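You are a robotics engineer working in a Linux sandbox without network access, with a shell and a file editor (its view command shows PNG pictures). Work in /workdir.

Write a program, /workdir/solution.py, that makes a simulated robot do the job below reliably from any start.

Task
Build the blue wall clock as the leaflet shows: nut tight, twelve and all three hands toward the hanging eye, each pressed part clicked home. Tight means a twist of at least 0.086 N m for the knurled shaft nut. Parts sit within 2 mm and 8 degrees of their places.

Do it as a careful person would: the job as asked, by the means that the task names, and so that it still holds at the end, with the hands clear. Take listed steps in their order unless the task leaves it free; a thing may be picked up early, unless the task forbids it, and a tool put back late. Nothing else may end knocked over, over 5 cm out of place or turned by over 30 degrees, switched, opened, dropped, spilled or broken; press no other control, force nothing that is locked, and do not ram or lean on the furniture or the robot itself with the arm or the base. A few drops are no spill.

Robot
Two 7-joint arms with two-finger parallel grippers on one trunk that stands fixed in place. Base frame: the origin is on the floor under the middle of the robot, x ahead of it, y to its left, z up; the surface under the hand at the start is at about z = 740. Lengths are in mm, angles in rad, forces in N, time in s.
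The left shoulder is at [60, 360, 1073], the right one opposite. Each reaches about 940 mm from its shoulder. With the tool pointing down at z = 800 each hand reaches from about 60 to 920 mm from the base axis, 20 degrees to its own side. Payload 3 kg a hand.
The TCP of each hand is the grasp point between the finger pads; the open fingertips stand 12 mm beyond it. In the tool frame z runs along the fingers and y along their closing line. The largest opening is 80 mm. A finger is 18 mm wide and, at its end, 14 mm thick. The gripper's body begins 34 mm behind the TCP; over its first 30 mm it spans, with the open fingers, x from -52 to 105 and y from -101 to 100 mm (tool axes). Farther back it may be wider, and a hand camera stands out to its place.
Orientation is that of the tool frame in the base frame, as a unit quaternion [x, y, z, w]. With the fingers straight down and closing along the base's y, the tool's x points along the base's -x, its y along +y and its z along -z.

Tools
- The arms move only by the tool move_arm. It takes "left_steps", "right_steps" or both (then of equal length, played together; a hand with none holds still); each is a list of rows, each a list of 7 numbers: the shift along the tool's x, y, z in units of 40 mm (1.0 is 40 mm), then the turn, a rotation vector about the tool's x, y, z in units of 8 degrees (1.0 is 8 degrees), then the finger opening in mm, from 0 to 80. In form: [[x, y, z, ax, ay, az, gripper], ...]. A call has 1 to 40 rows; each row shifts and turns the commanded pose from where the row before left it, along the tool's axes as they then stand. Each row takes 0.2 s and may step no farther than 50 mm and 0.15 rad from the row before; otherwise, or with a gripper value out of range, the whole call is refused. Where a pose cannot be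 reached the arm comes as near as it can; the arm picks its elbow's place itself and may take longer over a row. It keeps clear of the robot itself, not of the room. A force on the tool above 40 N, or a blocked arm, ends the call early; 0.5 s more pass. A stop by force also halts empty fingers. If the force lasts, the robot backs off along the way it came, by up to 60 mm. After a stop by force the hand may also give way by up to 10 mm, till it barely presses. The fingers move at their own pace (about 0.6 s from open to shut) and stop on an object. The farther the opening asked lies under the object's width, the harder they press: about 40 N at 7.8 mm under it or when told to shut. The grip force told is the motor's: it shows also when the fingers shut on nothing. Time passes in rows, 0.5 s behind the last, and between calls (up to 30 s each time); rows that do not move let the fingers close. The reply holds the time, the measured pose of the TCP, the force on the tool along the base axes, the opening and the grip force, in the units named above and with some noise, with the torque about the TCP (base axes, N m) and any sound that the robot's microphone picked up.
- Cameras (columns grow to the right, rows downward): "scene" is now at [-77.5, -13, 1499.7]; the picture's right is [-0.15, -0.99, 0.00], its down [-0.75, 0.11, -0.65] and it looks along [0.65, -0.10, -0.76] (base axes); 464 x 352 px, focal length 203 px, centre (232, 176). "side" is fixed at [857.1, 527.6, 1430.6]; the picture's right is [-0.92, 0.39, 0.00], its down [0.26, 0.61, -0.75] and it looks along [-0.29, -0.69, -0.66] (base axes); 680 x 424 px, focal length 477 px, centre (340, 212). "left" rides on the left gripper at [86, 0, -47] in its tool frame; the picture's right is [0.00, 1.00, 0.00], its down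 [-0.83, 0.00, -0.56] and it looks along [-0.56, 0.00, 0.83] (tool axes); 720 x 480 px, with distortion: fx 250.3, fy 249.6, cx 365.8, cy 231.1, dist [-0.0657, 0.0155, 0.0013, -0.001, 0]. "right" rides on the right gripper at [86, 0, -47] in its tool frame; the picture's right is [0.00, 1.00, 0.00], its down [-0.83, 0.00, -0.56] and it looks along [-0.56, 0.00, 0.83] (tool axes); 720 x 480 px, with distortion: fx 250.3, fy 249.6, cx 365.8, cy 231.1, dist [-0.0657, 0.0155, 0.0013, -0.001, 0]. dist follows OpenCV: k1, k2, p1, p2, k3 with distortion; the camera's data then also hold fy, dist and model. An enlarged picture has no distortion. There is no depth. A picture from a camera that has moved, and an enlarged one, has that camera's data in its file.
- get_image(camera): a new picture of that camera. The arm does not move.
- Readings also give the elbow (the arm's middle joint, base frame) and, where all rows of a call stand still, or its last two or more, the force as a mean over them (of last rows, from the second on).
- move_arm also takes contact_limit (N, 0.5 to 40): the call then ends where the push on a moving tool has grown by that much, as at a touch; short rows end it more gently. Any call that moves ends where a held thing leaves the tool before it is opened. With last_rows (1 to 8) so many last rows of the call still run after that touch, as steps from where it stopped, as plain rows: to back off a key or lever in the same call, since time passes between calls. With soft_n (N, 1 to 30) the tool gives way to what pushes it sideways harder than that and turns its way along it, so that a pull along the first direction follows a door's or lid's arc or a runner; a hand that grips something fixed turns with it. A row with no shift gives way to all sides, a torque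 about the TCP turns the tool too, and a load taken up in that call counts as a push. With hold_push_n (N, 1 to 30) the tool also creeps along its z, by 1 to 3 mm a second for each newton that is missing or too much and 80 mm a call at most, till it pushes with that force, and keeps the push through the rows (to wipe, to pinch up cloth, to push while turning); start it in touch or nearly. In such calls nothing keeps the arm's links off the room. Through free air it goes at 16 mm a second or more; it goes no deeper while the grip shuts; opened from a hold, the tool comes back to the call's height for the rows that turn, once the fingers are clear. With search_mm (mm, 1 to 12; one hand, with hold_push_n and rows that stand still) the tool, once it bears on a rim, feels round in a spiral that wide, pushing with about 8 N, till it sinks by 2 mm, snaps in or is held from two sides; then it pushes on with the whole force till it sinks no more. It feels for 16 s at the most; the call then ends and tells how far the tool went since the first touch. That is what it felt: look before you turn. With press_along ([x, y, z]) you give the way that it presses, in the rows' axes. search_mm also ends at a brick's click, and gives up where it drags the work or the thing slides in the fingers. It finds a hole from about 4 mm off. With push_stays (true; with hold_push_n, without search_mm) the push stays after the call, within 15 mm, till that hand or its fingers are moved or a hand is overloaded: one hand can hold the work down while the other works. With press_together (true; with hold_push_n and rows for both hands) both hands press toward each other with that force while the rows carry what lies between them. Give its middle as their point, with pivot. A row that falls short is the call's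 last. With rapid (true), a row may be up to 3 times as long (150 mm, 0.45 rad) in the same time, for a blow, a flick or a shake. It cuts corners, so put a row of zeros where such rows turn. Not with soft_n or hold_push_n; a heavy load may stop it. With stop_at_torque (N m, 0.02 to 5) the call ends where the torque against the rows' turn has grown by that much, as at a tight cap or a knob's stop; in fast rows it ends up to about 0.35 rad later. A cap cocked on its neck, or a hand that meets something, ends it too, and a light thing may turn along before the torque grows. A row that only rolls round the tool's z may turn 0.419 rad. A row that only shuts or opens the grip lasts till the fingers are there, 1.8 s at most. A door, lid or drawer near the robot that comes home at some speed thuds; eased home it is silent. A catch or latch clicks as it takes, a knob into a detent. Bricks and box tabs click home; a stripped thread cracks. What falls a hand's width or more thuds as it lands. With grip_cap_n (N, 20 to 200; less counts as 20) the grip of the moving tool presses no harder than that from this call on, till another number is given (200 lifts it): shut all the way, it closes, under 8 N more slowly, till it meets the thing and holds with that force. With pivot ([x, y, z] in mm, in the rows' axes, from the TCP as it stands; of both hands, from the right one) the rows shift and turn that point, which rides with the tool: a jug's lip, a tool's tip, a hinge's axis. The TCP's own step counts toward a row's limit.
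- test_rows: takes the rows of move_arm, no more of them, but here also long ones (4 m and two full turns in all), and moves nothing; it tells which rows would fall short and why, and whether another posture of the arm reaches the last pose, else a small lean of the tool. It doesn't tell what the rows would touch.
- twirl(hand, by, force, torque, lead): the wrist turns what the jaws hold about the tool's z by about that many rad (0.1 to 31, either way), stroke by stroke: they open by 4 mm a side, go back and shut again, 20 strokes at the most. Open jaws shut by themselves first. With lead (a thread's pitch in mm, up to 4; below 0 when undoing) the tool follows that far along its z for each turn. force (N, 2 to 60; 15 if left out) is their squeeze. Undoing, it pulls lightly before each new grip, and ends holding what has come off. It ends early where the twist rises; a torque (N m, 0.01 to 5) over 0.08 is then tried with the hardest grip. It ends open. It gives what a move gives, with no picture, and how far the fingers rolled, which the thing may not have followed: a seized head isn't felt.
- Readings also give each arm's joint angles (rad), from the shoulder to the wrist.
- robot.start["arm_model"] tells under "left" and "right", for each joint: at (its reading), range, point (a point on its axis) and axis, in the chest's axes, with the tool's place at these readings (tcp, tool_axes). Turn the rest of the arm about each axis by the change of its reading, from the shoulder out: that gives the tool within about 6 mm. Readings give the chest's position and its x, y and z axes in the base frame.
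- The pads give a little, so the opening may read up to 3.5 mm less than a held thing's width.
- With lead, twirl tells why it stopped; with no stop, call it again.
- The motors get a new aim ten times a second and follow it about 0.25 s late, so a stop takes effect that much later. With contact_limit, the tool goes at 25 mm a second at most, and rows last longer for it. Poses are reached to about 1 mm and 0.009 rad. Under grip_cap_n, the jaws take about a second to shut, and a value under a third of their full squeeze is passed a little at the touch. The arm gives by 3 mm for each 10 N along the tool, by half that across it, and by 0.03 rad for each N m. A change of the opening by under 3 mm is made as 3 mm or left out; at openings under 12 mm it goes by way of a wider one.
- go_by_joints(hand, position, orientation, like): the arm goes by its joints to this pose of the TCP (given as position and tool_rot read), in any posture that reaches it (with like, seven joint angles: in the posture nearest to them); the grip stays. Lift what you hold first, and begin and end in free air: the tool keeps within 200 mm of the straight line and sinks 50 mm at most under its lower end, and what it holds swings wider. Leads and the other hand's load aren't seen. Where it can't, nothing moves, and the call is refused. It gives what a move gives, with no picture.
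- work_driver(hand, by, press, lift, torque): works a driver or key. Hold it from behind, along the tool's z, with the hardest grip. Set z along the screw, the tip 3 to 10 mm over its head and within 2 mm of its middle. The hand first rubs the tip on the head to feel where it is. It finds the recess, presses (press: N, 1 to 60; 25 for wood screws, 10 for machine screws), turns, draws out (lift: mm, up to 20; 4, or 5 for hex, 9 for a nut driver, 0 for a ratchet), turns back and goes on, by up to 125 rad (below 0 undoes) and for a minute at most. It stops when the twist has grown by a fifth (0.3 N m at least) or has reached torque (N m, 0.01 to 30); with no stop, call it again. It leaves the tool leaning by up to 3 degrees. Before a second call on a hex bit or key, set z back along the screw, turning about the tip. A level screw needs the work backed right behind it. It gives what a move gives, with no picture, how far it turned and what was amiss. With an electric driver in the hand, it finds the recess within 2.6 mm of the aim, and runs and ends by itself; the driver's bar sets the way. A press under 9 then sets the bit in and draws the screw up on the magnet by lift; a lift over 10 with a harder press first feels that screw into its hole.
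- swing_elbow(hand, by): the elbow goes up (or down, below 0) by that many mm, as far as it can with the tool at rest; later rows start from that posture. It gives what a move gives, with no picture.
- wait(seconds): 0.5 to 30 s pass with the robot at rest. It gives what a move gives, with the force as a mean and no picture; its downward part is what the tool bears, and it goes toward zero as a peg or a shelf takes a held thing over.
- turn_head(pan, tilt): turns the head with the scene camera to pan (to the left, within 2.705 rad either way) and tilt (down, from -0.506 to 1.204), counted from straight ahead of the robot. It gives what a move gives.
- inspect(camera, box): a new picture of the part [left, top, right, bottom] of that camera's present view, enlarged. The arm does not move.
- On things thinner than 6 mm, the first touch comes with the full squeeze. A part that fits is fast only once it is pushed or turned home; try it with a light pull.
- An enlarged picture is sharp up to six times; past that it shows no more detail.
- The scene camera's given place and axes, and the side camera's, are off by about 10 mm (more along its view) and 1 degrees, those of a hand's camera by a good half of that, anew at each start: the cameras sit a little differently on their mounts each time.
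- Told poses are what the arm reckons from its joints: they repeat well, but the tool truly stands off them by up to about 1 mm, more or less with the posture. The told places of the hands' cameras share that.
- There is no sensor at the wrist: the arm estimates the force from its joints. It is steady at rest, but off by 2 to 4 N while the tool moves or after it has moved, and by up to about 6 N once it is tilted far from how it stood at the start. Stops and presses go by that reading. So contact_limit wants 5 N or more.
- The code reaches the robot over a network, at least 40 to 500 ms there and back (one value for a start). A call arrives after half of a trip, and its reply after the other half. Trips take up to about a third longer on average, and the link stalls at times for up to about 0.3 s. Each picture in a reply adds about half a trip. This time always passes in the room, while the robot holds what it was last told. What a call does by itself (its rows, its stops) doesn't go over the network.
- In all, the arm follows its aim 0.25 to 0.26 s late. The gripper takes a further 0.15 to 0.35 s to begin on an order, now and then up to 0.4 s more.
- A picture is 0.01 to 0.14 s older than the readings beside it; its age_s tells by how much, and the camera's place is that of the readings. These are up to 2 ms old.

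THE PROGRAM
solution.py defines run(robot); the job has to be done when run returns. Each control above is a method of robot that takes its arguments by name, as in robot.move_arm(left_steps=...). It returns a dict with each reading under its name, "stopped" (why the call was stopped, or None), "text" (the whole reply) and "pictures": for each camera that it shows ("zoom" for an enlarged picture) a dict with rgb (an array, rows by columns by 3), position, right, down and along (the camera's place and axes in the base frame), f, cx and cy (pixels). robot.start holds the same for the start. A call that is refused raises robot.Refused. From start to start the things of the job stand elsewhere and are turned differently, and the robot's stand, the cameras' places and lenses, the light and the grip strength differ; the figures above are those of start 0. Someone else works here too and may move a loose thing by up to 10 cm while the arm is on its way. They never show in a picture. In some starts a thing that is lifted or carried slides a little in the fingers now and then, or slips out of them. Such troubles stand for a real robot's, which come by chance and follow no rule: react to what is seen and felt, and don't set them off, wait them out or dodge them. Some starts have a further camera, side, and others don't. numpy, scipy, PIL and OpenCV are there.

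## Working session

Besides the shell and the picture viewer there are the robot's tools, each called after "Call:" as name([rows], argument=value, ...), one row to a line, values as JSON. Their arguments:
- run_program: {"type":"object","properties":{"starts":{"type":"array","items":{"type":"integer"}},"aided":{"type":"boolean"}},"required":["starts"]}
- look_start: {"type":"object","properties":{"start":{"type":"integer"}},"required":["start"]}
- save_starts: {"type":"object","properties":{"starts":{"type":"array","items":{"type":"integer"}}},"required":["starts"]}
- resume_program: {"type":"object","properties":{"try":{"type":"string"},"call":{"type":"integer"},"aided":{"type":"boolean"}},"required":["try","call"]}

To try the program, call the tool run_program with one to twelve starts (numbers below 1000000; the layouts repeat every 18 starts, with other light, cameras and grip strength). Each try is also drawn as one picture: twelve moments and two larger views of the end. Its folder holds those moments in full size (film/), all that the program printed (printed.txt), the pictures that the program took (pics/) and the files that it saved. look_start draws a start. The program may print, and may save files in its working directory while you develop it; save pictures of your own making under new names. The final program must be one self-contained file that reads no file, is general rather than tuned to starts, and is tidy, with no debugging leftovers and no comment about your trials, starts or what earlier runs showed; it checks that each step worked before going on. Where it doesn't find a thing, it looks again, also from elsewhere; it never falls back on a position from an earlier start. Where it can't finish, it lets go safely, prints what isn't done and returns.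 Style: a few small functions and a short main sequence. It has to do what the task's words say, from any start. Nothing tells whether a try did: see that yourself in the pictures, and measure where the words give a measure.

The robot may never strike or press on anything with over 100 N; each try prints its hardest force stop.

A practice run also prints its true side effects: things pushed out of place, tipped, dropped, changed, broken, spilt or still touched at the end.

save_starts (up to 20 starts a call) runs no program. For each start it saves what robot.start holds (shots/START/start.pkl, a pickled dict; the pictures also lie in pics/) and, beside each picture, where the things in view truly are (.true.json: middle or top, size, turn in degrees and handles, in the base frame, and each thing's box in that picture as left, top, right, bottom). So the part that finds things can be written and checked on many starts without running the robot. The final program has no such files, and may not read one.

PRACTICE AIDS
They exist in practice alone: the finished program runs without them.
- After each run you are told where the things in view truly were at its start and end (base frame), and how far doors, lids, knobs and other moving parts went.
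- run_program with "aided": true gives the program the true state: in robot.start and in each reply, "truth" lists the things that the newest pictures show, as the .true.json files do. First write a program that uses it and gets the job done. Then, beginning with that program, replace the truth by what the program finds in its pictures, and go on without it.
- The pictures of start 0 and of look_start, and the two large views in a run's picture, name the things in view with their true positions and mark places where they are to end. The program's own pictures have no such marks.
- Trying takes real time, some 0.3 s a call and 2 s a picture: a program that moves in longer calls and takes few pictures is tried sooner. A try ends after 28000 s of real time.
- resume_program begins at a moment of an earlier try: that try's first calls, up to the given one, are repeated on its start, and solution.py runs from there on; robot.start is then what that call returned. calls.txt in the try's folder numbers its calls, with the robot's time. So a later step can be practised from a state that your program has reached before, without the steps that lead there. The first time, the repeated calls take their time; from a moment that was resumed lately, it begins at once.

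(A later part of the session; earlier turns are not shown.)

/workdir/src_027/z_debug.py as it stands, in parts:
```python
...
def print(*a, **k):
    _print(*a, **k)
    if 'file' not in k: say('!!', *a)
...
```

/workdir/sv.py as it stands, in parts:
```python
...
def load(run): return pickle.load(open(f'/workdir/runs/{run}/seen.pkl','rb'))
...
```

```bash
cd /workdir && for s in 504 505 507 508 509 511 512 513 514 515; do echo "== $s"; grep -E "^TRIAL|^!!|pop" runs/027_start$s/log.txt | cut -c1-60,150-260 | tr '\n' ';' | cut -c1-900; echo; done; cat lg.sh at.sh f.sh
```

```text
== 504
!! movement: it has left the fingers;  #468 t560.2 r [744.40 -36.30 782.40 | -16.2 -0.1 -0.2] w0.;TRIAL stud at 3 0.44;!! stud at 3: injected;!! short hand: the fingers did not close on it;TRIAL sweep hand 0.34;!! sweep hand: injected;!! The clock is built.;

== 505
TRIAL flip;!! flip failed it has left the fingers;TRIAL stud at 6 0.44;!! stud at 6: injected;!! stud at 6: the fingers did not close on it;!! stud at 6: the fingers did not close on it;!! stud at 6: it is not where it was;!! stud at 6: the fingers did not close on it;!! stud at 6: the fingers did not close on it;!! stud at 6: it is not where it was;!! stud at 6: the fingers did not close on it;!! stud at 6: the fingers did not close on it;!! stud at 6: it is not where it was;!! stud at 6: the fingers did not close on it;!! GAVE UP stud at 6 the stud at 6 is not fast in its place;TRIAL stud at 9 0.88;!! stud at 9: injected;TRIAL long hand 0.7;!! long hand: injected;!! The clock is built.;

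== 507
TRIAL nut 0.34;!! nut: injected;  #441 t515.4 l [611.50 2.40 783.30 | -4.6 -0.6 0.1] w0.0/0 ;TRIAL stud at 3 0.62;!! stud at 3: injected;  #545 t661.3 r [563.60 -37.90 783.70 | 84.2 0.1 -0.1] w0.0/;  #604 t719.8 r [520.80 13.50 783.70 | -6.0 -0.2 -0.1] w0.0/;TRIAL long hand 0.51;!! long hand: injected;TRIAL bezel 0.99;!! bezel: injected;!! The clock is built.;

== 508
TRIAL battery 0.44;!! battery: injected;!! battery: the fingers do not get down beside it;!! battery: the fingers do not get down beside it;!! dial: it is not where it was;TRIAL nut 0.43;!! nut: injected;!! nut: it lies otherwise than thought;TRIAL stud at 12 0.44;!! stud at 12: injected;!! stud at 12: it has left the fingers;TRIAL stud at 3 0.28;!! stud at 3: injected;  #711 t915.8 r [635.10 -53.10 783.10 | 94.0 -0.2 -0.1] w0.0;  #792 t995.6 r [628.60 41.50 783.10 | 94.0 -0.1 -0.4] w0.0/;!! bezel: it lies otherwise than thought;!! The clock is built.;

== 509
TRIAL nut 0.55;!! nut: injected;!! nut: it lies otherwise than thought;TRIAL stud at 12 0.79;!! stud at 12: injected;!! stud at 12: it is not seen in its seat;!! stud at 12: the right arm did not get through;!! stud at 12: the right arm did not get through;!! stud at 12: the right arm did not get through;!! stud at 12: the right arm did not get through;!! stud at 12: the right arm did not get through;!! stud at 12: the right arm did not get through;!! stud at 12: it is not where it was;!! stud at 12: the right arm did not get through;!! stud at 12: the right arm did not get through;!! GAVE UP stud at 12 the stud at 12 is not fast in its plac;  #644 t1064.1 l [717.60 85.40 783.00 | -90.0 -0.2 0.3] w0.0;  #707 t1153.9 l [675.40 138.50 783.10 | -2.9 -0.3 0.4] w0.0;TRIAL long hand 0.29;!! long hand: injected;TRIAL sweep hand 0.75;!! sweep hand: injected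;!! sweep hand: it is not seen in its s

== 511
TRIAL battery 0.72;!! battery: injected;!! battery: it is not where it was;TRIAL stud at 9 0.55;!! stud at 9: injected;  #607 t838.3 l [597.80 90.90 783.30 | -105.8 0.2 0.6] w0.0/;TRIAL short hand 0.54;!! short hand: injected;!! short hand: the fingers did not close on it;TRIAL long hand 0.62;!! long hand: injected;!! The clock is built.;

== 512
  #466 t606.8 l [703.50 168.40 783.10 | 58.3 -0.1 -0.1] w0.0;  #523 t669.1 l [718.80 103.50 783.10 | -30.7 -0.4 -0.1] w0.;TRIAL bezel 0.99;!! bezel: injected;!! The clock is built.;

== 513
TRIAL movement 0.76;!! movement: injected;!! movement: it is not seen in its seat;TRIAL rubber washer 0.28;!! rubber washer: injected;!! rubber washer: it has left the fingers;TRIAL stud at 3 0.98;!! stud at 3: injected;TRIAL stud at 6 0.76;!! stud at 6: injected;!! stud at 6: it is not seen in its seat;!! stud at 6: the fingers did not close on it;!! stud at 6: the fingers do not get down beside it;!! stud at 6: the fingers do not get down beside it;!! The clock is built.;

== 514
!! movement: it has left the fingers;TRIAL rubber washer 0.91;!! rubber washer: injected;!! rubber washer: it is not seen in its seat;!! rubber washer: it has left the fingers;TRIAL nut 0.28;!! nut: injected;TRIAL stud at 12 0.26;!! stud at 12: injected;!! stud at 12: it has left the fingers;!! stud at 12: it is not where it was;!! stud at 12: it is not where it was;!! stud at 12: it is not where it was;!! stud at 12: it is not where it was;!! stud at 12: it is not where it was;!! stud at 12: it is not where it was;!! stud at 12: the fingers did not close on it;!! stud at 3: it is not where it was;TRIAL stud at 6 0.68;!! stud at 6: it is not where it was;!! stud at 6: injected;!! stud at 9: it is not where it was;!! stud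 at 9: it is not where it was;!! stud at 9: it is not where it was;!! stud at 9: the fingers did not close on it;!! stud at 9: it is not where it was;!! stud at 9: it is 

== 515
TRIAL battery 0.6;!! battery: injected;TRIAL stud at 3 0.47;!! stud at 3: injected;TRIAL stud at 9 0.33;!! stud at 9: injected;!! The clock is built.;

#!/bin/bash
# lg.sh RUN FROMCALL TOCALL
awk -v a=$2 -v b=${3:-99999} '{ if (match($0,/#[0-9]+/)) n=substr($0,RSTART+1,RLENGTH-1)+0; if (n>=a && n<=b) print }' runs/${1/_/_start}/log.txt | sed -E 's/ Mz [-0-9.]*//; '"${Q:+#}"'s/ Q[-0-9.,]*//
 s/stopped in row ([0-9]+) \((left|right) hand\): the force on the tool changed by as much as was asked; the commanded pose is now the measured one/TOUCH/; s/; the commanded pose is now the measured one//; s/ moved \[/ d[/; s/ [0-9.]+s$//; s/ +\| *$//; s/([0-9]\.[0-9])0 /\1 /g; s/ t[0-9.]+ / /; s/ -?0\.[0-4] -?0\.[0-4]\]/]/g' | cut -c1-${W:-200}
#!/bin/bash
# at.sh RUN PATTERN FROM TO [nth]: log around a pattern's call number
n=$(awk -v p="$2" -v k=${5:-1} '{ if (match($0,/#[0-9]+/)) n=substr($0,RSTART+1,RLENGTH-1)+0; if (index($0,p) && ++c==k) {print n; exit} }' runs/${1/_/_start}/log.txt)
./lg.sh $1 $((n+$3)) $((n+$4)) | sed -E 's/ free \[.*//; s/stopped in row ([0-9]+) \((left|right) hand\): the force on the tool changed.*/TOUCH/; s/ clock \[.*//'
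#!/bin/bash
# f.sh RUN PATTERN FROM TO [nth]: like at.sh without the plain moves
W=${W:-170} ./at.sh "$@" | grep -v "^  #.*w[0-9.]*/[0-9]* g[0-9]* F [-0-9. ]*\(seconds=0.[56]\)\?$" | grep -v "^   off after settle\|^==== #[0-9]* \(height_in\|fasten\)" | sed -E "s/np.float64//g; s/ grip_ca=[0-9.]*//; s/ hand=(left|right) positio.*/ UNWIND/; s/'hour stud', //g; s/\.0([,\)\]])/\1/g"
```

```bash
cd /workdir && tail -42 runs/027_start510/log.txt | cut -c1-200 | head -20
```

```text
  #276 t336.9 l [648.60 102.30 812.60 | -90.2 -0.1 0.1] w27.8/28 g0 F -0.6 0.3 0.0 Mz 0.03 Q-0.1,0.7,0.5,1.8,-0.5,0.7,-0.8  | 
see#277 sight_up nut [652.53 160.78 742.12 | 89.9 33.2 -2.6] q1.00 moved [-3.11 -2.09 -3.69 | 0.9 42.5 -1.2] 1.3s
  #278 t338.9 l [652.80 161.70 781.80 | -90.1 -0.1 0.1] w27.8/28 g0 F 0.2 -0.4 0.3 Mz -0.01 Q-0.1,0.7,0.5,1.9,-0.5,0.6,-0.9  | 
see#279 sight_up nut [652.72 164.78 740.70 | 91.4 0.5 0.0] q0.94 moved [4.13 -0.23 0.98 | 0.0 -32.7 2.2] 1.1s
Traceback (most recent call last):
  File "solution.py", line 1678, in run
    try: main(Spy(robot))
         ~~~~^^^^^^^^^^^^
  File "solution.py", line 1715, in main
    _run(robot)
    ~~~~^^^^^^^
  File "solution.py", line 1562, in run
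    build_in(bench, part)
    ~~~~~~~~^^^^^^^^^^^^^
  File "solution.py", line 1710, in injected
    inner(bench, part)
    ~~~~~^^^^^^^^^^^^^
  File "solution.py", line 1641, in g
    out = f(bench, *a, **k)
  File "solution.py", line 1537, in build_in
```

```bash
cd /workdir && W=190 ./f.sh 027_505 "stud at 6: injected" -3 60 | head -90
```

```text
   grabbed [454.15 -45.02 764.89 | 45.0] cost 50 left
hand#485 stud at 6 [-4.85 0.08 -8.83 | 90.0] q0.77 was [-4.78 -0.06 -8.6 | 90.0]
==== #486 insert stud at 6
INJECT drop at row 4 of 11
!! stud at 6: injected
==== #487 recover stud at 6
likely#493 stud at 6 r130 [(0.68, 649, -44), (0.62, 513, -5), (0.28, 451, -87)]
see#494 seek stud at 6 [518.76 -3.75 743.04 | 20.1 48.0 -0.8] q0.93 d[4.83 1.78 -16.96 | 20.1 48.0 -0.8]
see#496 sight_up stud at 6 [516.46 -3.41 746.2 | 20.9 48.5 -0.1] q0.95 d[-3.72 1.1 0.61 | 0.6 0.5 0.1]
see#498 sight_up stud at 6 [516.27 -3.7 747.35 | 20.5 47.3 -0.4] q0.84 d[-1.05 -0.21 0.55 | -0.3 -1.2 -0.0]
   truth [([642.0, -43.0, 766.0], -132.0, 0), ([514.0, -4.0, 744.0], -93.0, 49), ([685.0, 14.0, 766.0], -45.0, 0), ([450.0, -88.0, 761.0],
==== #498 grab stud at 6
see#500 sight_up stud at 6 [516.07 -3.5 747.03 | 42.8 46.6 15.7] q0.94 d[-0.01 0.14 -0.21 | 0.0]
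see#502 sight_up stud at 6 [516.66 -3.51 747.3 | 42.8 46.6 15.7] q0.97 d[0.1 -0.26 0.58 | -0.0]
  #504 l [520.9 -0.2 755.5 | -148.8] w20.0/20 g0 F 0.2 -1.2 -0.4 contact=8
  #505 l [520.9 -0.2 755.5 | -148.8] w9.2/0 g49 F 0.4 -1.2 -0.3
   grabbed [516.03 -3.54 746.79 | 42.8 46.6 15.7] cost 794 left
hand#507 stud at 6 [5.87 -0.31 -8.85 | -168.5 46.5 15.6] q0.77 was [5.88 0.33 -8.72 | -168.5 46.5 15.7]
==== #508 hand_over stud at 6
  #516 r [428.2 -20.0 938.7 | 99.9 -40.5 -13.5] w14.1/14 g0 F 0.1 -3.4 5.2 contact=6
  #517 r [428.3 -20.0 938.8 | 100.3 -40.5 -13.4] w0.7/0 g49 F 0.3 -4.0 6.1
  #522 r [419.9 -520.3 1080.2 | -0.3] w23.7/24 g0 F 0.9 -1.6 2.0 UNWIND
  #525 l [419.3 519.9 1080.5 | 0.1] w9.2/0 g48 F 0.3 -0.6 -0.2 UNWIND
!! stud at 6: the fingers did not close on it
==== #525 recover stud at 6
   truth [([642.0, -43.0, 766.0], -132.0, 0), ([427.0, 519.0, 1097.0], 66.0, 48), ([685.0, 14.0, 766.0], -45.0, 0), ([450.0, -88.0, 761.0]
==== #528 hand_over stud at 6
  #536 r [428.2 -20.8 939.2 | 99.8 -40.7 -13.5] w13.7/14 g0 F 0.4 -2.1 3.9 contact=6
  #537 r [427.7 -20.5 938.9 | 99.8 -40.7 -13.5] w0.7/0 g49 F -0.1 -2.9 5.2
  #542 r [419.8 -520.8 1080.1 | -0.0] w23.7/24 g0 F 0.3 -0.1 1.3 UNWIND
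  #545 l [421.2 519.4 1080.2 | 0.0] w9.2/0 g49 F 0.6 -0.6 -0.2 UNWIND
!! stud at 6: the fingers did not close on it
==== #545 recover stud at 6
```

```bash
cd /workdir && W=190 ./lg.sh 027_505 506 519; W=150 ./f.sh 027_505 "stud at 6: injected" 58 200 | grep -v "^likely" | head -90
```

```text
  #506 l [520.9 -0.2 755.5 | -148.8] w9.2/0 g49 F 0.2 -1.3 -0.3
   grabbed [516.03 -3.54 746.79 | 42.8 46.6 15.7] cost 794 left
hand#507 stud at 6 [5.87 -0.31 -8.85 | -168.5 46.5 15.6] q0.77 was [5.88 0.33 -8.72 | -168.5 46.5 15.7] free [-5.63 -0.29  8.7 ]
  #508 l [521.3 -0.1 764.8 | -148.9] w9.2/0 g49 F -0.6 -0.6 -0.8
==== #508 hand_over stud at 6 clock [636.36 7.37 740.48 | -81.9]
  #509 l [429.9 170.5 919.0 | -90.2] w9.2/0 g49 F -0.1 -0.9 -0.8
  #510 l [430.8 -0.1 920.7 | -89.5 90.0 0.0] w9.2/0 g49 F -1.3 0.2 2.2
  #511 r [430.2 -169.5 920.7 | 89.8] w14.1/14 g0 F 0.1 -1.3 2.4
  #512 r [425.8 -32.7 952.6 | 99.9 -40.3 -13.7] w14.1/14 g0 F 0.8 -1.2 2.6
  #513 r [427.3 -26.7 947.0 | 99.8 -40.5 -13.6] w14.1/14 g0 F 1.5 -1.6 2.3
  #514 r [427.9 -25.9 945.5 | 99.7 -40.4 -13.6] w14.1/14 g0 F 1.2 -1.2 1.9
  #515 r [428.1 -25.9 944.3 | 99.7 -40.4 -13.6] w14.1/14 g0 F 1.4 -0.6 2.4
  #516 r [428.2 -20.0 938.7 | 99.9 -40.5 -13.5] w14.1/14 g0 F 0.1 -3.4 5.2 contact=6
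  #517 r [428.3 -20.0 938.8 | 100.3 -40.5 -13.4] w0.7/0 g49 F 0.3 -4.0 6.1 grip_ca=200.0
  #518 r [428.3 -20.0 938.8 | 100.3 -40.5 -13.4] w0.7/0 g49 F 0.3 -4.0 6.1
  #519 r [428.3 -20.2 939.1 | 99.8 -40.4 -13.4] w23.7/24 g0 F 1.6 -3.0 5.3
  #545 l [421.2 519.4 1080.2 | 0.0] w9.2/0 g49 F 0.6 -0.6 -0.2 UNWIND
!! stud at 6: the fingers did not close on it
==== #545 recover stud at 6
  #550 l [522.5 1.4 758.0 | -148.6] w9.2/0 g49 F -1.3 0.7 1.9 contact=6 | TOUCH
   truth [([642.0, -43.0, 766.0], -132.0, 0), ([515.0, -2.0, 744.0], -82.0, 49), ([685.0, 14.0, 766.0], -45.0, 
==== #553 grab stud at 6
see#555 sight_up stud at 6 [517.09 -2.25 745.85 | 42.8 46.6 15.7] q0.38 d[1.82 0.36 0.47 | -0.0]
!! stud at 6: it is not where it was
==== #555 recover stud at 6
see#562 seek stud at 6 [520.52 -1.81 742.14 | 39.8 47.7 6.0] q0.87 d[5.5 0.73 -17.86 | 39.8 47.7 6.0]
see#564 sight_up stud at 6 [517.9 -1.38 746.07 | 40.2 48.2 6.5] q0.87 d[-4.09 2.14 1.14 | 0.2 0.6 0.2]
see#566 sight_up stud at 6 [517.63 -1.96 747.19 | 40.2 46.8 6.5] q0.94 d[-1.21 -0.23 0.34 | 0.2 -1.4 -0.1]
   truth [([642.0, -43.0, 766.0], -132.0, 0), ([515.0, -2.0, 744.0], -82.0, 49), ([685.0, 14.0, 766.0], -45.0, 
==== #566 grab stud at 6
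see#568 sight_up stud at 6 [517.99 -2.08 747.18 | 62.7 44.0 22.6] q0.91 d[-0.72 -0.37 0.23 | -0.0]
see#570 sight_up stud at 6 [518.77 -1.54 747.22 | 62.7 44.0 22.6] q0.95 d[0.57 -0.18 0.73 | -0.0]
  #572 l [521.5 1.5 754.3 | -133.6] w20.0/20 g0 F -0.6 -0.2 0.3 contact=8
  #573 l [521.6 1.5 754.5 | -133.6] w9.2/0 g49 F -0.6 -0.6 0.4
   grabbed [517.88 -2.33 746.17 | 62.7 44.0 22.6] cost 1606 left
hand#575 stud at 6 [5.29 -0.37 -7.74 | -163.7 43.8 22.8] q0.71 was [5.31 -0.08 -8.35 | -163.6 43.8 22.8]
==== #576 hand_over stud at 6
  #584 r [424.6 -21.1 938.5 | 94.4 -42.3 -14.2] w13.7/14 g0 F 1.2 -2.3 3.4 contact=6 | TOUCH
  #585 r [424.4 -20.4 938.8 | 94.4 -42.3 -14.2] w0.0/0 g37 F 1.4 -2.0 1.6
  #590 r [419.8 -521.2 1080.3 | -0.2] w24.1/24 g0 F 0.8 0.1 1.8 UNWIND
  #593 l [420.5 518.9 1079.3 | -0.0] w9.2/0 g49 F -1.8 -0.7 0.7 UNWIND
!! stud at 6: the fingers did not close on it
==== #593 recover stud at 6
   truth [([642.0, -43.0, 766.0], -132.0, 0), ([427.0, 520.0, 1099.0], 56.0, 49), ([685.0, 14.0, 766.0], -45.0,
==== #596 hand_over stud at 6
  #603 r [427.8 -19.0 939.2 | 94.9 -41.5 -14.2] w14.1/14 g0 F 0.1 -5.3 7.4 contact=6
  #604 r [428.1 -20.0 939.3 | 94.9 -42.0 -14.0] w0.0/0 g38 F 0.8 -3.2 6.5
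  #609 r [420.1 -520.2 1080.5 | -0.1] w24.1/24 g0 F 0.4 -0.5 2.1 UNWIND
  #612 l [419.6 520.3 1079.7 | 0.2] w9.6/0 g49 F -0.2 -1.1 0.3 UNWIND
!! stud at 6: the fingers did not close on it
==== #612 recover stud at 6
  #617 l [523.5 1.7 755.0 | -133.6] w9.6/0 g49 F -1.5 0.2 0.7 contact=6 | TOUCH
   truth [([642.0, -43.0, 766.0], -132.0, 0), ([518.0, -3.0, 744.0], -86.0, 49), ([685.0, 14.0, 766.0], -45.0, 
==== #620 grab stud at 6
see#622 sight_up stud at 6 [519.75 -1.57 746.28 | 62.7 44.0 22.6] q0.3 d[1.02 -0.78 1.56 | 0.0]
!! stud at 6: it is not where it was
==== #622 recover stud at 6
see#629 seek stud at 6 [522.8 -1.75 741.89 | 39.8 48.3 -6.9] q0.92 d[5.92 0.58 -18.11 | 39.8 48.3 -6.9]
see#631 sight_up stud at 6 [520.07 -1.38 746.67 | 39.6 48.6 -6.9] q0.89 d[-4.81 1.8 2.01 | -0.1]
see#633 sight_up stud at 6 [519.77 -1.98 747.26 | 39.4 47.1 -7.0] q0.82 d[-0.85 -0.26 -0.1 | -0.3 -1.4 0.1]
   truth [([642.0, -43.0, 766.0], -132.0, 0), ([518.0, -3.0, 744.0], -86.0, 49), ([685.0, 14.0, 766.0], -45.0, 
==== #633 grab stud at 6
see#635 sight_up stud at 6 [520.12 -2.1 746.98 | 83.2 43.5 25.0] q0.88 d[-0.96 -0.13 -0.04 | -0.0]
see#637 sight_up stud at 6 [520.28 -1.33 747.1 | 83.2 43.5 25.0] q0.97 d[0.49 0.2 0.59 | 0.0]
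  #639 l [523.3 3.2 753.6 | -114.5] w20.4/20 g0 F -2.0 1.4 0.7 contact=8
  #640 l [523.3 3.3 753.4 | -114.5] w9.6/0 g50 F -2.2 1.4 0.9
   grabbed [520.0 -2.26 746.23 | 83.2 43.5 25.0] cost 1739 left
hand#642 stud at 6 [6.39 -0.61 -6.8 | -162.4 43.3 24.9] q0.52 was [6.39 -0.69 -7.2 | -162.4 43.3 24.9]
==== #643 hand_over stud at 6
  #651 r [426.6 -18.7 938.1 | 92.7 -41.6 -13.9] w14.1/14 g0 F 0.3 -4.8 5.9 contact=6
  #652 r [426.5 -18.7 937.8 | 92.6 -41.6 -13.7] w0.0/0 g38 F -0.2 -4.4 5.3
  #657 r [419.9 -520.5 1079.6 | 0.2] w24.1/24 g0 F 0.3 -0.7 1.4 UNWIND
  #660 l [420.0 520.1 1079.4 | -0.3] w9.6/0 g49 F -1.0 -1.3 1.4 UNWIND
!! stud at 6: the fingers did not close on it
==== #660 recover stud at 6
   truth [([642.0, -43.0, 766.0], -132.0, 0), ([427.0, 520.0, 1101.0], 19.0, 50), ([685.0, 14.0, 766.0], -45.0,
==== #663 hand_over stud at 6
  #671 r [425.4 -19.2 940.9 | 93.1 -42.3 -14.4] w14.1/14 g0 F 1.0 -1.8 4.5 contact=6 | TOUCH
  #672 r [425.6 -19.2 940.8 | 93.1 -42.3 -14.4] w0.0/0 g38 F 1.3 -0.9 3.0
  #677 r [420.3 -520.7 1080.1 | -0.2] w24.1/24 g0 F 0.0 -0.5 3.1 UNWIND
  #680 l [419.5 520.8 1080.3 | 0.1] w9.6/0 g49 F -1.0 -0.5 0.0 UNWIND
!! stud at 6: the fingers did not close on it
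==== #680 recover stud at 6
  #685 l [524.0 4.5 752.9 | -114.4] w9.6/0 g49 F -1.3 -0.4 0.5 contact=6 | TOUCH
```

```bash
cd /workdir && W=210 ./f.sh 027_509 "stud at 12: injected" -1 75 | head -70
```

```text
==== #430 insert stud at 12
INJECT drop at row 8 of 11
!! stud at 12: injected
==== #431 recover stud at 12
   truth [([540.0, 10.0, 761.0], -89.0, 0), ([496.0, 9.0, 761.0], -89.0, 0), ([541.0, -34.0, 761.0], -89.0, 0), ([752.0, 129.0, 771.0], -44.0, 180)]
see#436 see_clock dial [717.3 132.2 765.63 | -89.9] q1.0 d[-0.02 -0.22 0.07 | -0.0]
see#437 height_in_seat stud at 12 [768.49 132.18 769.24 | -89.9] q0.29 d[0.14 0.14 -0.88 | 0.0]
see#439 see_clock dial [717.86 131.96 766.04 | -89.9] q1.0 d[0.24 0.56 0.41 | -0.0]
see#440 height_in_seat stud at 12 [768.01 131.89 771.66 | -89.9] q0.2 d[0.19 -0.91 1.12 | -0.0]
   check z inf
!! stud at 12: it is not seen in its seat
==== #440 recover stud at 12
see#446 see_clock dial [717.52 132.14 765.54 | -89.9] q1.0 d[-0.19 -0.35 -0.5 | 0.0]
likely#448 stud at 12 r130 [(0.68, 758, 126), (0.49, 802, 139), (0.48, 803, 124), (0.3, 872, 184), (0.23, 841, 262), (0.22, 898, 120)]
see#449 seek stud at 12 [755.87 127.79 764.89 | 0.3] q0.86 d[-2.49 0.83 4.89 | 0.3]
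see#451 sight_up stud at 12 [753.35 128.13 765.61 | 0.4] q0.82 d[2.52 0.35 -0.72 | -0.1]
see#453 sight_up stud at 12 [752.54 128.53 769.65 | 2.6 -0.5 0.1] q0.83 d[0.78 0.4 -4.05 | -2.2]
   truth [([540.0, 10.0, 761.0], -89.0, 0), ([496.0, 9.0, 761.0], -89.0, 0), ([541.0, -34.0, 761.0], -89.0, 0), ([752.0, 129.0, 771.0], -44.0, 180)]
==== #454 grab stud at 12
see#456 sight_up stud at 12 [752.42 128.93 768.61 | -24.2 -0.6 0.5] q0.8 d[-0.32 0.55 1.55 | 0.0]
  #457 r [718.5 105.9 825.5 | -24.2] w13.8/14 g0 F 2.0 -0.3 1.2  | right hand out of reach, approached as far as the arm can: row 4 (row 4: the arm is stretched; short by 13.0 mm and 0.0 rad)
  #459 r [419.6 -520.7 1079.8 | -0.1] w13.8/14 g0 F 1.2 0.6 1.0 UNWIND
!! stud at 12: the right arm did not get through
==== #459 recover stud at 12
see#465 see_clock dial [717.59 133.22 766.31 | -89.8] q0.97 d[-1.08 0.07 0.76 | 0.0]
likely#467 stud at 12 r130 [(0.83, 759, 132), (0.56, 808, 136), (0.17, 848, 184), (0.16, 881, 189), (0.16, 819, 39), (0.15, 719, 185)]
see#468 seek stud at 12 [754.75 130.15 767.09 | 0.0] q0.85 d[-5.13 -2.41 7.09 | 0.0]
   truth [([540.0, 10.0, 761.0], -89.0, 0), ([496.0, 9.0, 761.0], -89.0, 0), ([541.0, -34.0, 761.0], -89.0, 0), ([752.0, 129.0, 771.0], -44.0, 180)]
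==== #468 grab stud at 12
see#470 sight_up stud at 12 [750.63 128.72 767.73 | -158.5 -89.9 -19.1] q0.64 d[3.92 1.91 -0.68 | -142.1 89.7 -4.7]
  #471 r [719.2 104.7 824.7 | 44.7] w15.4/15 g0 F 1.1 -1.1 1.6  | right hand out of reach, approached as far as the arm can: row 4 (row 4: the arm is stretched; short by 9.0 mm and 0.0 rad)
  #473 r [419.8 -520.4 1079.8 | 0.2] w15.4/15 g0 F 3.0 -1.3 -1.2 UNWIND
!! stud at 12: the right arm did not get through
==== #473 recover stud at 12
see#479 see_clock dial [717.61 133.18 766.27 | -89.8] q0.96 d[0.05 0.02 -0.04 | 0.0]
likely#481 stud at 12 r130 [(0.79, 759, 132), (0.55, 808, 137), (0.19, 851, 181), (0.18, 884, 188), (0.17, 819, 39), (0.16, 883, 79)]
see#482 seek stud at 12 [754.11 129.52 768.04 | -0.0 -0.7 -0.3] q0.84 d[-5.65 -2.63 8.04 | -0.0 -0.7 -0.3]
   truth [([540.0, 10.0, 761.0], -89.0, 0), ([496.0, 9.0, 761.0], -89.0, 0), ([541.0, -34.0, 761.0], -89.0, 0), ([752.0, 129.0, 771.0], -44.0, 180)]
==== #482 grab stud at 12
see#484 sight_up stud at 12 [752.36 129.54 768.38 | -14.8 -0.6 -0.0] q0.82 d[1.69 -0.44 -0.36 | -0.2]
  #485 r [721.4 102.3 826.0 | -15.1] w14.7/15 g0 F 1.6 -1.2 -0.7  | right hand out of reach, approached as far as the arm can: row 4 (row 4: the arm is stretched; short by 15.0 mm and 0.0 rad)
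  #487 r [419.3 -519.9 1079.7 | -0.3] w14.7/15 g0 F 2.4 0.0 0.3 UNWIND
!! stud at 12: the right arm did not get through
==== #487 recover stud at 12
see#493 see_clock dial [717.32 133.53 765.65 | -89.8] q0.97 d[-0.36 -0.28 -0.62 | 0.0]
likely#495 stud at 12 r130 [(0.82, 760, 132), (0.55, 810, 137), (0.18, 851, 182), (0.18, 884, 189), (0.17, 820, 39), (0.17, 884, 78)]
see#496 seek stud at 12 [754.49 129.77 768.1 | 0.1 -0.6 -0.1] q0.84 d[-5.61 -2.75 8.1 | 0.1 -0.6 -0.1]
   truth [([540.0, 10.0, 761.0], -89.0, 0), ([496.0, 9.0, 761.0], -89.0, 0), ([541.0, -34.0, 761.0], -89.0, 0), ([752.0, 129.0, 771.0], -44.0, 180)]
==== #496 grab stud at 12
see#498 sight_up stud at 12 [752.08 129.95 769.0 | 104.8] q0.81 d[-0.8 2.27 -0.92 | 0.2]
  #499 r [714.7 110.0 826.4 | 105.0] w15.4/15 g0 F 3.1 -0.2 -0.6  | right hand out of reach, approached as far as the arm can: row 4 (row 4: the arm is stretched; short by 15.0 mm and 0.0 rad)
  #501 r [419.6 -519.5 1080.3 | 0.1] w15.4/15 g0 F 1.7 -0.9 -0.5 UNWIND
!! stud at 12: the right arm did not get through
==== #501 recover stud at 12
```

```bash
cd /workdir && W=170 ./f.sh 027_514 "stud at 12: injected" -3 110 | grep -v "^likely" | head -90
```

```text
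   grabbed [545.64 -124.28 764.58 | -135.0] cost 67 left
hand#559 stud at 12 [4.44 0.1 -9.51 | -90.2] q0.67 was [4.47 0.56 -9.32 | -90.2]
==== #560 insert stud at 12
INJECT drop at row 2 of 11
!! stud at 12: injected
==== #561 recover stud at 12
see#568 seek stud at 12 [570.91 -156.77 752.47 | 80.3 48.4 3.5] q0.84 d[2.41 -3.69 -7.53 | 80.3 48.4 3.5]
see#570 sight_up stud at 12 [569.78 -155.94 756.1 | 81.3 48.7 4.0] q0.83 d[-2.3 1.43 2.8 | 0.6]
see#572 sight_up stud at 12 [569.57 -155.06 755.74 | 81.3 48.5 4.0] q0.94 d[0.82 0.37 0.36 | 0.0]
   truth [([591.0, -81.0, 761.0], -91.0, 0), ([546.0, -80.0, 761.0], -91.0, 0), ([590.0, -125.0, 761.0], -91.0, 0), ([
==== #572 grab stud at 12
see#574 sight_up stud at 12 [569.43 -155.77 757.29 | 81.8 49.3 3.5] q0.78 d[-1.66 0.15 2.0 | 0.0]
see#576 sight_up stud at 12 [569.95 -155.27 756.06 | 81.8 49.3 3.5] q0.89 d[1.3 -0.47 -0.35 | 0.0]
  #578 l [571.5 -149.8 763.6 | -100.9] w20.4/20 g0 F 1.9 0.5 0.1 contact=8
  #579 l [571.4 -149.7 763.5 | -100.9] w9.6/0 g39 F 1.9 0.5 -0.1
   grabbed [569.85 -155.82 755.58 | 81.8 49.3 3.5] cost 710 left
hand#581 stud at 12 [6.24 -0.03 -8.12 | -177.2 49.2 3.6] q0.96 was [6.29 -0.38 -7.92 | -177.2 49.3 3.6]
==== #582 hand_over stud at 12
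  #589 r [430.4 -19.1 939.3 | 87.8 -40.5 0.1] w13.7/14 g0 F -0.8 -2.2 3.8 contact=6
  #590 r [430.4 -19.1 939.2 | 87.9 -40.6 0.2] w1.5/0 g40 F -1.1 -3.4 4.0
  #595 l [420.0 520.4 1080.4 | 0.2] w23.7/24 g0 F 0.6 0.5 -2.3 UNWIND
  #598 r [420.2 -520.1 1080.4 | -0.2] w1.9/0 g39 F -0.4 0.2 0.3 UNWIND
==== #598 hand_over stud at 12
  #599 r [428.2 -171.7 920.3 | 89.7] w0.0/0 g30 F -0.1 -0.1 0.9  | heard: thud | stopped in row 13 (right hand): the held thing left the tool
!! stud at 12: it has left the fingers
==== #599 recover stud at 12
see#607 seek stud at 12 [549.28 -177.13 787.24 | 80.8 88.7 -3.8] q0.4 d[-24.01 -0.8 27.24 | 80.8 88.7 -3.8]
see#608 seek stud at 12 [555.01 -234.3 748.65 | 100.4 48.5 1.6] q0.65 d[7.22 -0.97 -11.35 | 100.4 48.5 1.6]
see#609 seek stud at 12 [587.61 -234.78 750.33 | -84.4 80.9 4.5] q0.5 d[0.82 -1.45 -9.67 | -84.4 80.9 4.5]
see#613 seek stud at 12 [602.98 -123.09 758.09 | -0.0 -3.2 0.1] q0.92 d[6.69 0.74 -1.91 | -0.0 -3.2 0.1]
see#615 sight_up stud at 12 [598.4 -124.23 777.82 | -40.1 -42.1 -1.4] q0.21 d[-3.49 -1.11 19.96 | -38.3 -39.8 -4.1]
see#617 sight_up stud at 12 [596.68 -124.89 773.4 | -19.9 -44.0 -2.2] q0.23 d[-5.44 -1.77 15.64 | -18.8 -41.0 -3.7]
see#619 sight_up stud at 12 [598.07 -121.46 780.85 | -39.2 -45.8 -4.2] q0.22 d[-3.65 1.67 22.99 | -37.2 -43.4 -7.0]
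   truth [([591.0, -81.0, 761.0], -91.0, 0), ([546.0, -80.0, 761.0], -91.0, 0), ([590.0, -125.0, 761.0], -91.0, 0), ([
see#622 see_clock dial [705.13 62.29 765.77 | -90.9] q1.0 d[0.52 0.3 -0.08 | 0.0]
==== #622 grab stud at 12
see#624 sight_up stud at 12 [597.63 -121.31 769.27 | 110.5 -43.9 3.4] q0.23 d[1.8 4.73 11.45 | 17.6 -44.8 7.6]
!! stud at 12: it is not where it was
==== #624 recover stud at 12
see#631 seek stud at 12 [710.82 -193.31 779.9 | 160.0 -46.8 1.2] q0.65 d[-10.16 12.79 19.9 | 160.0 -46.8 1.2]
see#632 seek stud at 12 [546.2 -236.71 752.43 | -60.4 -33.5 -2.3] q0.71 d[2.22 -4.62 -7.57 | -60.4 -33.5 -2.3]
see#633 seek stud at 12 [579.16 -230.5 759.55 | -67.5 -89.9 -76.2] q0.35 d[0.18 1.59 -0.45 | -67.5 -89.9 -76.2]
see#634 seek stud at 12 [538.0 -166.93 790.5 | 40.5 44.2 -5.4] q0.65 d[-5.98 10.16 30.5 | 40.5 44.2 -5.4]
see#636 seek stud at 12 [703.49 -197.3 786.71 | 159.8 -47.6 5.7] q0.6 d[-14.99 6.79 26.71 | 159.8 -47.6 5.7]
see#637 seek stud at 12 [860.59 -242.5 747.57 | 160.3 -39.2 3.7] q0.73 d[19.11 -11.41 -12.43 | 160.3 -39.2 3.7]
see#639 sight_up stud at 12 [545.41 -234.51 757.41 | -61.4 -37.5 2.2] q0.52 d[-0.83 0.18 -5.44 | 0.9 -4.0 -4.0]
see#641 sight_up stud at 12 [546.42 -236.78 756.07 | -60.5 2.0 -0.2] q0.47 d[-1.15 -0.3 2.55 | 0.7 39.5 2.4]
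==== #641 draw_out stud at 12
  #647 r [544.5 -233.2 774.8 | 0.2] w0.0/0 g30 F 0.4 -0.1 1.0 contact=6 | TOUCH
  #648 r [544.8 -200.9 771.6 | 0.1] w0.0/0 g30 F -1.4 0.4 1.3 hold_pu=5
see#653 seek stud at 12 [580.91 -172.37 735.3 | 113.9 88.8 0.8] q0.37 d[9.53 3.49 -24.7 | 113.9 88.8 0.8]
see#655 seek stud at 12 [547.08 -229.67 757.97 | -0.0 -9.8 0.6] q0.94 d[-0.3 0.2 -2.03 | -0.0 -9.8 0.6]
see#657 sight_up stud at 12 [544.93 -228.95 759.8 | -0.1 2.6 -8.3] q0.77 d[1.8 0.74 -2.16 | 0.2 12.4 8.9]
see#659 sight_up stud at 12 [545.58 -230.87 759.81 | -0.4 2.0 2.7] q0.45 d[-0.65 -1.91 0.24 | 0.4 -0.5 -11.0]
   truth [([591.0, -78.0, 761.0], -91.0, 0), ([547.0, -78.0, 761.0], -91.0, 0), ([590.0, -123.0, 761.0], -91.0, 0), ([
==== #659 grab stud at 12
see#661 sight_up stud at 12 [544.62 -229.7 760.97 | 0.3 2.4 -9.0] q0.48 d[0.43 -0.93 1.11 | -0.0]
see#663 sight_up stud at 12 [544.49 -229.4 760.3 | 0.3 2.4 -9.0] q0.29 d[0.09 0.41 0.62 | -0.0]
!! stud at 12: it is not where it was
==== #663 recover stud at 12
see#670 seek stud at 12 [557.94 -179.43 784.73 | 82.5 80.4 -1.9] q0.4 d[-13.14 -3.82 24.73 | 82.5 80.4 -1.9]
```

```bash
cd /workdir && for r in 504 505 508 513 514; do echo == $r; grep -n -B4 "left the tool" runs/027_start$r/log.txt | sed -E 's/ Mz [-0-9.]* Q[-0-9.,]*//; s/ free \[.*//; s/ clock \[.*//' | cut -c1-200 | grep -v "off after"; done
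```

```text
== 504
81-   grabbed [581.24 -34.91 739.48 | 16.7 0.0 0.0] cost 91 right
82-hand#83 movement [0.46 -0.01 -29.52 | -89.6 0.2 -0.6] q0.71 was [0.07 -0.22 -29.32 | -90.0 0.1 0.1]
83-  #84 t80.6 r [581.10 -35.20 777.40 | 106.7 0.1 -0.1] w6.6/0 g45 F 0.1 -0.4 -1.1  | 
84-==== #84 insert movement
85:  #85 t81.6 r [585.90 -34.50 830.90 | 102.5 -0.1 0.2] w0.0/0 g35 F 0.8 -0.2 0.2  | stopped in row 3 (right hand): the held thing left the tool; the commanded pose is now the measured one
== 505
== 508
695-  #579 t746.3 l [429.70 169.70 919.50 | -89.7 -0.2 -0.4] w1.9/0 g42 F -1.3 -0.8 1.6  | 
696-  #580 t749.0 l [420.90 519.10 1080.10 | -0.0 -0.0 0.2] w1.9/0 g42 F 0.2 -0.3 1.4 hand=left positio=[420.0, 520.0, 1080.0] orienta=[0, 1, 0, 0] like=[0.133, 0.007, 0.091, 2.295, -0.002, 0.838, 0.2
697-==== #580 hand_over stud at 12
698-  #581 t752.9 l [429.80 170.60 922.20 | -90.0 -0.5 0.2] w1.9/0 g42 F -1.6 -1.4 1.3  | 
699:  #582 t754.7 l [428.80 74.30 919.80 | -90.5 -50.4 0.4] w0.0/0 g30 F -1.0 -2.2 0.3  | heard: thud | stopped in row 7 (left hand): the held thing left the tool; the commanded pose is now the measur
== 513
== 514
108-   grabbed [636.83 3.01 740.01 | 165.4 0.0 0.0] cost 73 left
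109-hand#107 movement [-0.60 -0.02 -30.31 | -89.4 -0.1 -2.1] q0.73 was [-0.27 0.12 -30.09 | -90.0 0.0 -0.3]
110-  #108 t124.4 l [637.10 2.70 778.70 | -104.5 -0.1 -0.1] w6.7/0 g39 F -0.3 0.7 -1.4  | 
111-==== #108 insert movement
112:  #109 t127.4 l [703.00 34.50 831.20 | -39.6 0.4 -0.0] w0.0/0 g30 F -0.3 -1.5 0.5  | stopped in row 12 (left hand): the held thing left the tool; the commanded pose is now the measured one
--
726-  #596 t816.7 r [430.00 -169.70 918.50 | 89.8 -0.2 -0.3] w1.9/0 g39 F 0.0 -0.2 1.0  | 
727-  #597 t817.6 r [429.30 -169.50 920.00 | 89.8 -0.3 -0.3] w1.9/0 g39 F -0.8 -0.7 1.2  | 
728-  #598 t820.3 r [420.20 -520.10 1080.40 | -0.2 0.1 -0.0] w1.9/0 g39 F -0.4 0.2 0.3 hand=right positio=[420.0, -520.0, 1080.0] orienta=[0, 1, 0, 0] like=[0.136, 0.22, 0.082, 1.922, -0.023, 0.995, 0
729-==== #598 hand_over stud at 12
730:  #599 t823.4 r [428.20 -171.70 920.30 | 89.7 0.2 -0.2] w0.0/0 g30 F -0.1 -0.1 0.9  | heard: thud | stopped in row 13 (right hand): the held thing left the tool; the commanded pose is now the meas
```

```bash
cd /workdir && for r in 505 513 514; do echo == $r; grep -n -B7 -E "(flip failed|rubber washer: it has left)" runs/027_start$r/log.txt | sed -E 's/ Mz [-0-9.]* Q[-0-9.,]*//; s/ free \[.*//; s/ clock \[.*//' | cut -c1-170 ; done; python3 - <<'E'
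import json,glob
for s in (10,11,0,1,3,4):
    for f in glob.glob(f'/workdir/shots/{s}/pics/*scene.true.json')[:1]:
        d=json.load(open(f)); 
        d = d if isinstance(d,list) else d.get('things',d)
        print(s,[(t['name'],t.get('centre') or t.get('top'),t.get('size')) for t in d if any(k in t['name'] for k in ('table','bench','mat'))])
E
```

```text
== 505
302-  #243 t301.7 l [468.40 112.10 788.60 | -29.9 0.2 0.2] w27.8/28 g0 F 0.3 0.5 0.2  | 
303-  #244 t303.5 l [469.10 111.60 775.90 | -29.9 0.1 0.2] w27.8/28 g0 F -1.4 -0.5 0.9 contact=8 | 
304-  #245 t305.7 l [469.00 111.70 775.70 | -29.9 0.1 0.2] w16.3/0 g49 F -1.4 -0.4 0.6 grip_ca=200.0 | 
305-  #246 t307.0 l [469.00 111.70 775.70 | -29.9 0.1 0.2] w16.3/0 g50 F -1.1 -0.5 0.8  | 
306-   grabbed [467.96 112.47 766.26 | -30.0 -0.0 0.0] cost 52 left
307-hand#247 nut [-1.28 0.02 -9.58 | -0.1 -0.4 -0.1] q0.97 was [-1.28 0.11 -9.45 | -0.1 -0.1 -0.2]
308-  #248 t308.5 l [469.00 111.10 777.30 | -29.9 0.1 0.2] w0.0/0 g38 F -0.3 -0.2 1.4  | stopped in row 2 (left hand): the force on the tool passed its limit at 40 N (the
309:!! flip failed it has left the fingers
== 513
356-==== #301 insert rubber washer
357-  #302 t425.8 l [687.10 28.40 812.60 | -21.7 0.2 0.1] w17.5/0 g18 F 1.2 0.6 0.1  | 
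358-see#303 see_clock movement [687.29 27.56 743.96 | -81.7 0.0 -0.0] q0.75 moved [0.02 0.59 0.03 | -0.0 0.0 -0.0] 1.1s
359-hand#304 rubber washer [0.16 0.19 -11.64 | 0.1 -0.3 -0.4] q0.43 was [0.16 -0.33 -11.65 | 0.1 -0.2 -0.4]
360-  #305 t428.6 l [686.50 27.60 795.60 | -21.7 -0.4 -0.2] w17.5/0 g17 F -0.8 -0.1 -0.8  | 
361-   off after settle [-0.02 -0.15 22.09 | 60.2 -0.7 -0.5]
362-  #306 t432.8 l [686.90 27.40 773.60 | -21.6 -0.5 -0.0] w20.6/0 g20 F 1.8 0.3 4.0 contact=6 | 
363:!! rubber washer: it has left the fingers
== 514
350-==== #288 insert rubber washer
351-  #289 t355.8 l [744.20 54.70 813.70 | -30.4 0.1 -0.3] w17.8/0 g18 F 0.3 0.0 0.1  | 
352-see#290 see_clock movement [744.55 54.45 744.93 | -90.4 -0.0 -0.0] q0.75 moved [0.00 0.23 0.58 | -0.0 -0.0 0.0] 1.1s
353-hand#291 rubber washer [0.08 -0.21 -12.35 | -0.4 -0.2 -0.0] q0.35 was [0.08 -0.30 -12.68 | -0.4 0.1 -0.1]
354-  #292 t357.8 l [743.70 54.90 797.40 | -30.5 -0.2 0.1] w17.8/0 g18 F 1.9 0.2 -0.6  | 
355-   off after settle [0.15 -0.24 21.98 | 59.7 -0.4 0.0]
356-  #293 t361.0 l [744.20 54.60 783.80 | -30.4 -0.2 0.1] w20.7/0 g21 F 1.6 -0.4 -1.1 contact=6 | stopped in row 12 (left hand): the force on the tool changed by as much
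357:!! rubber washer: it has left the fingers
10 []
11 []
0 []
1 []
3 []
4 []
```

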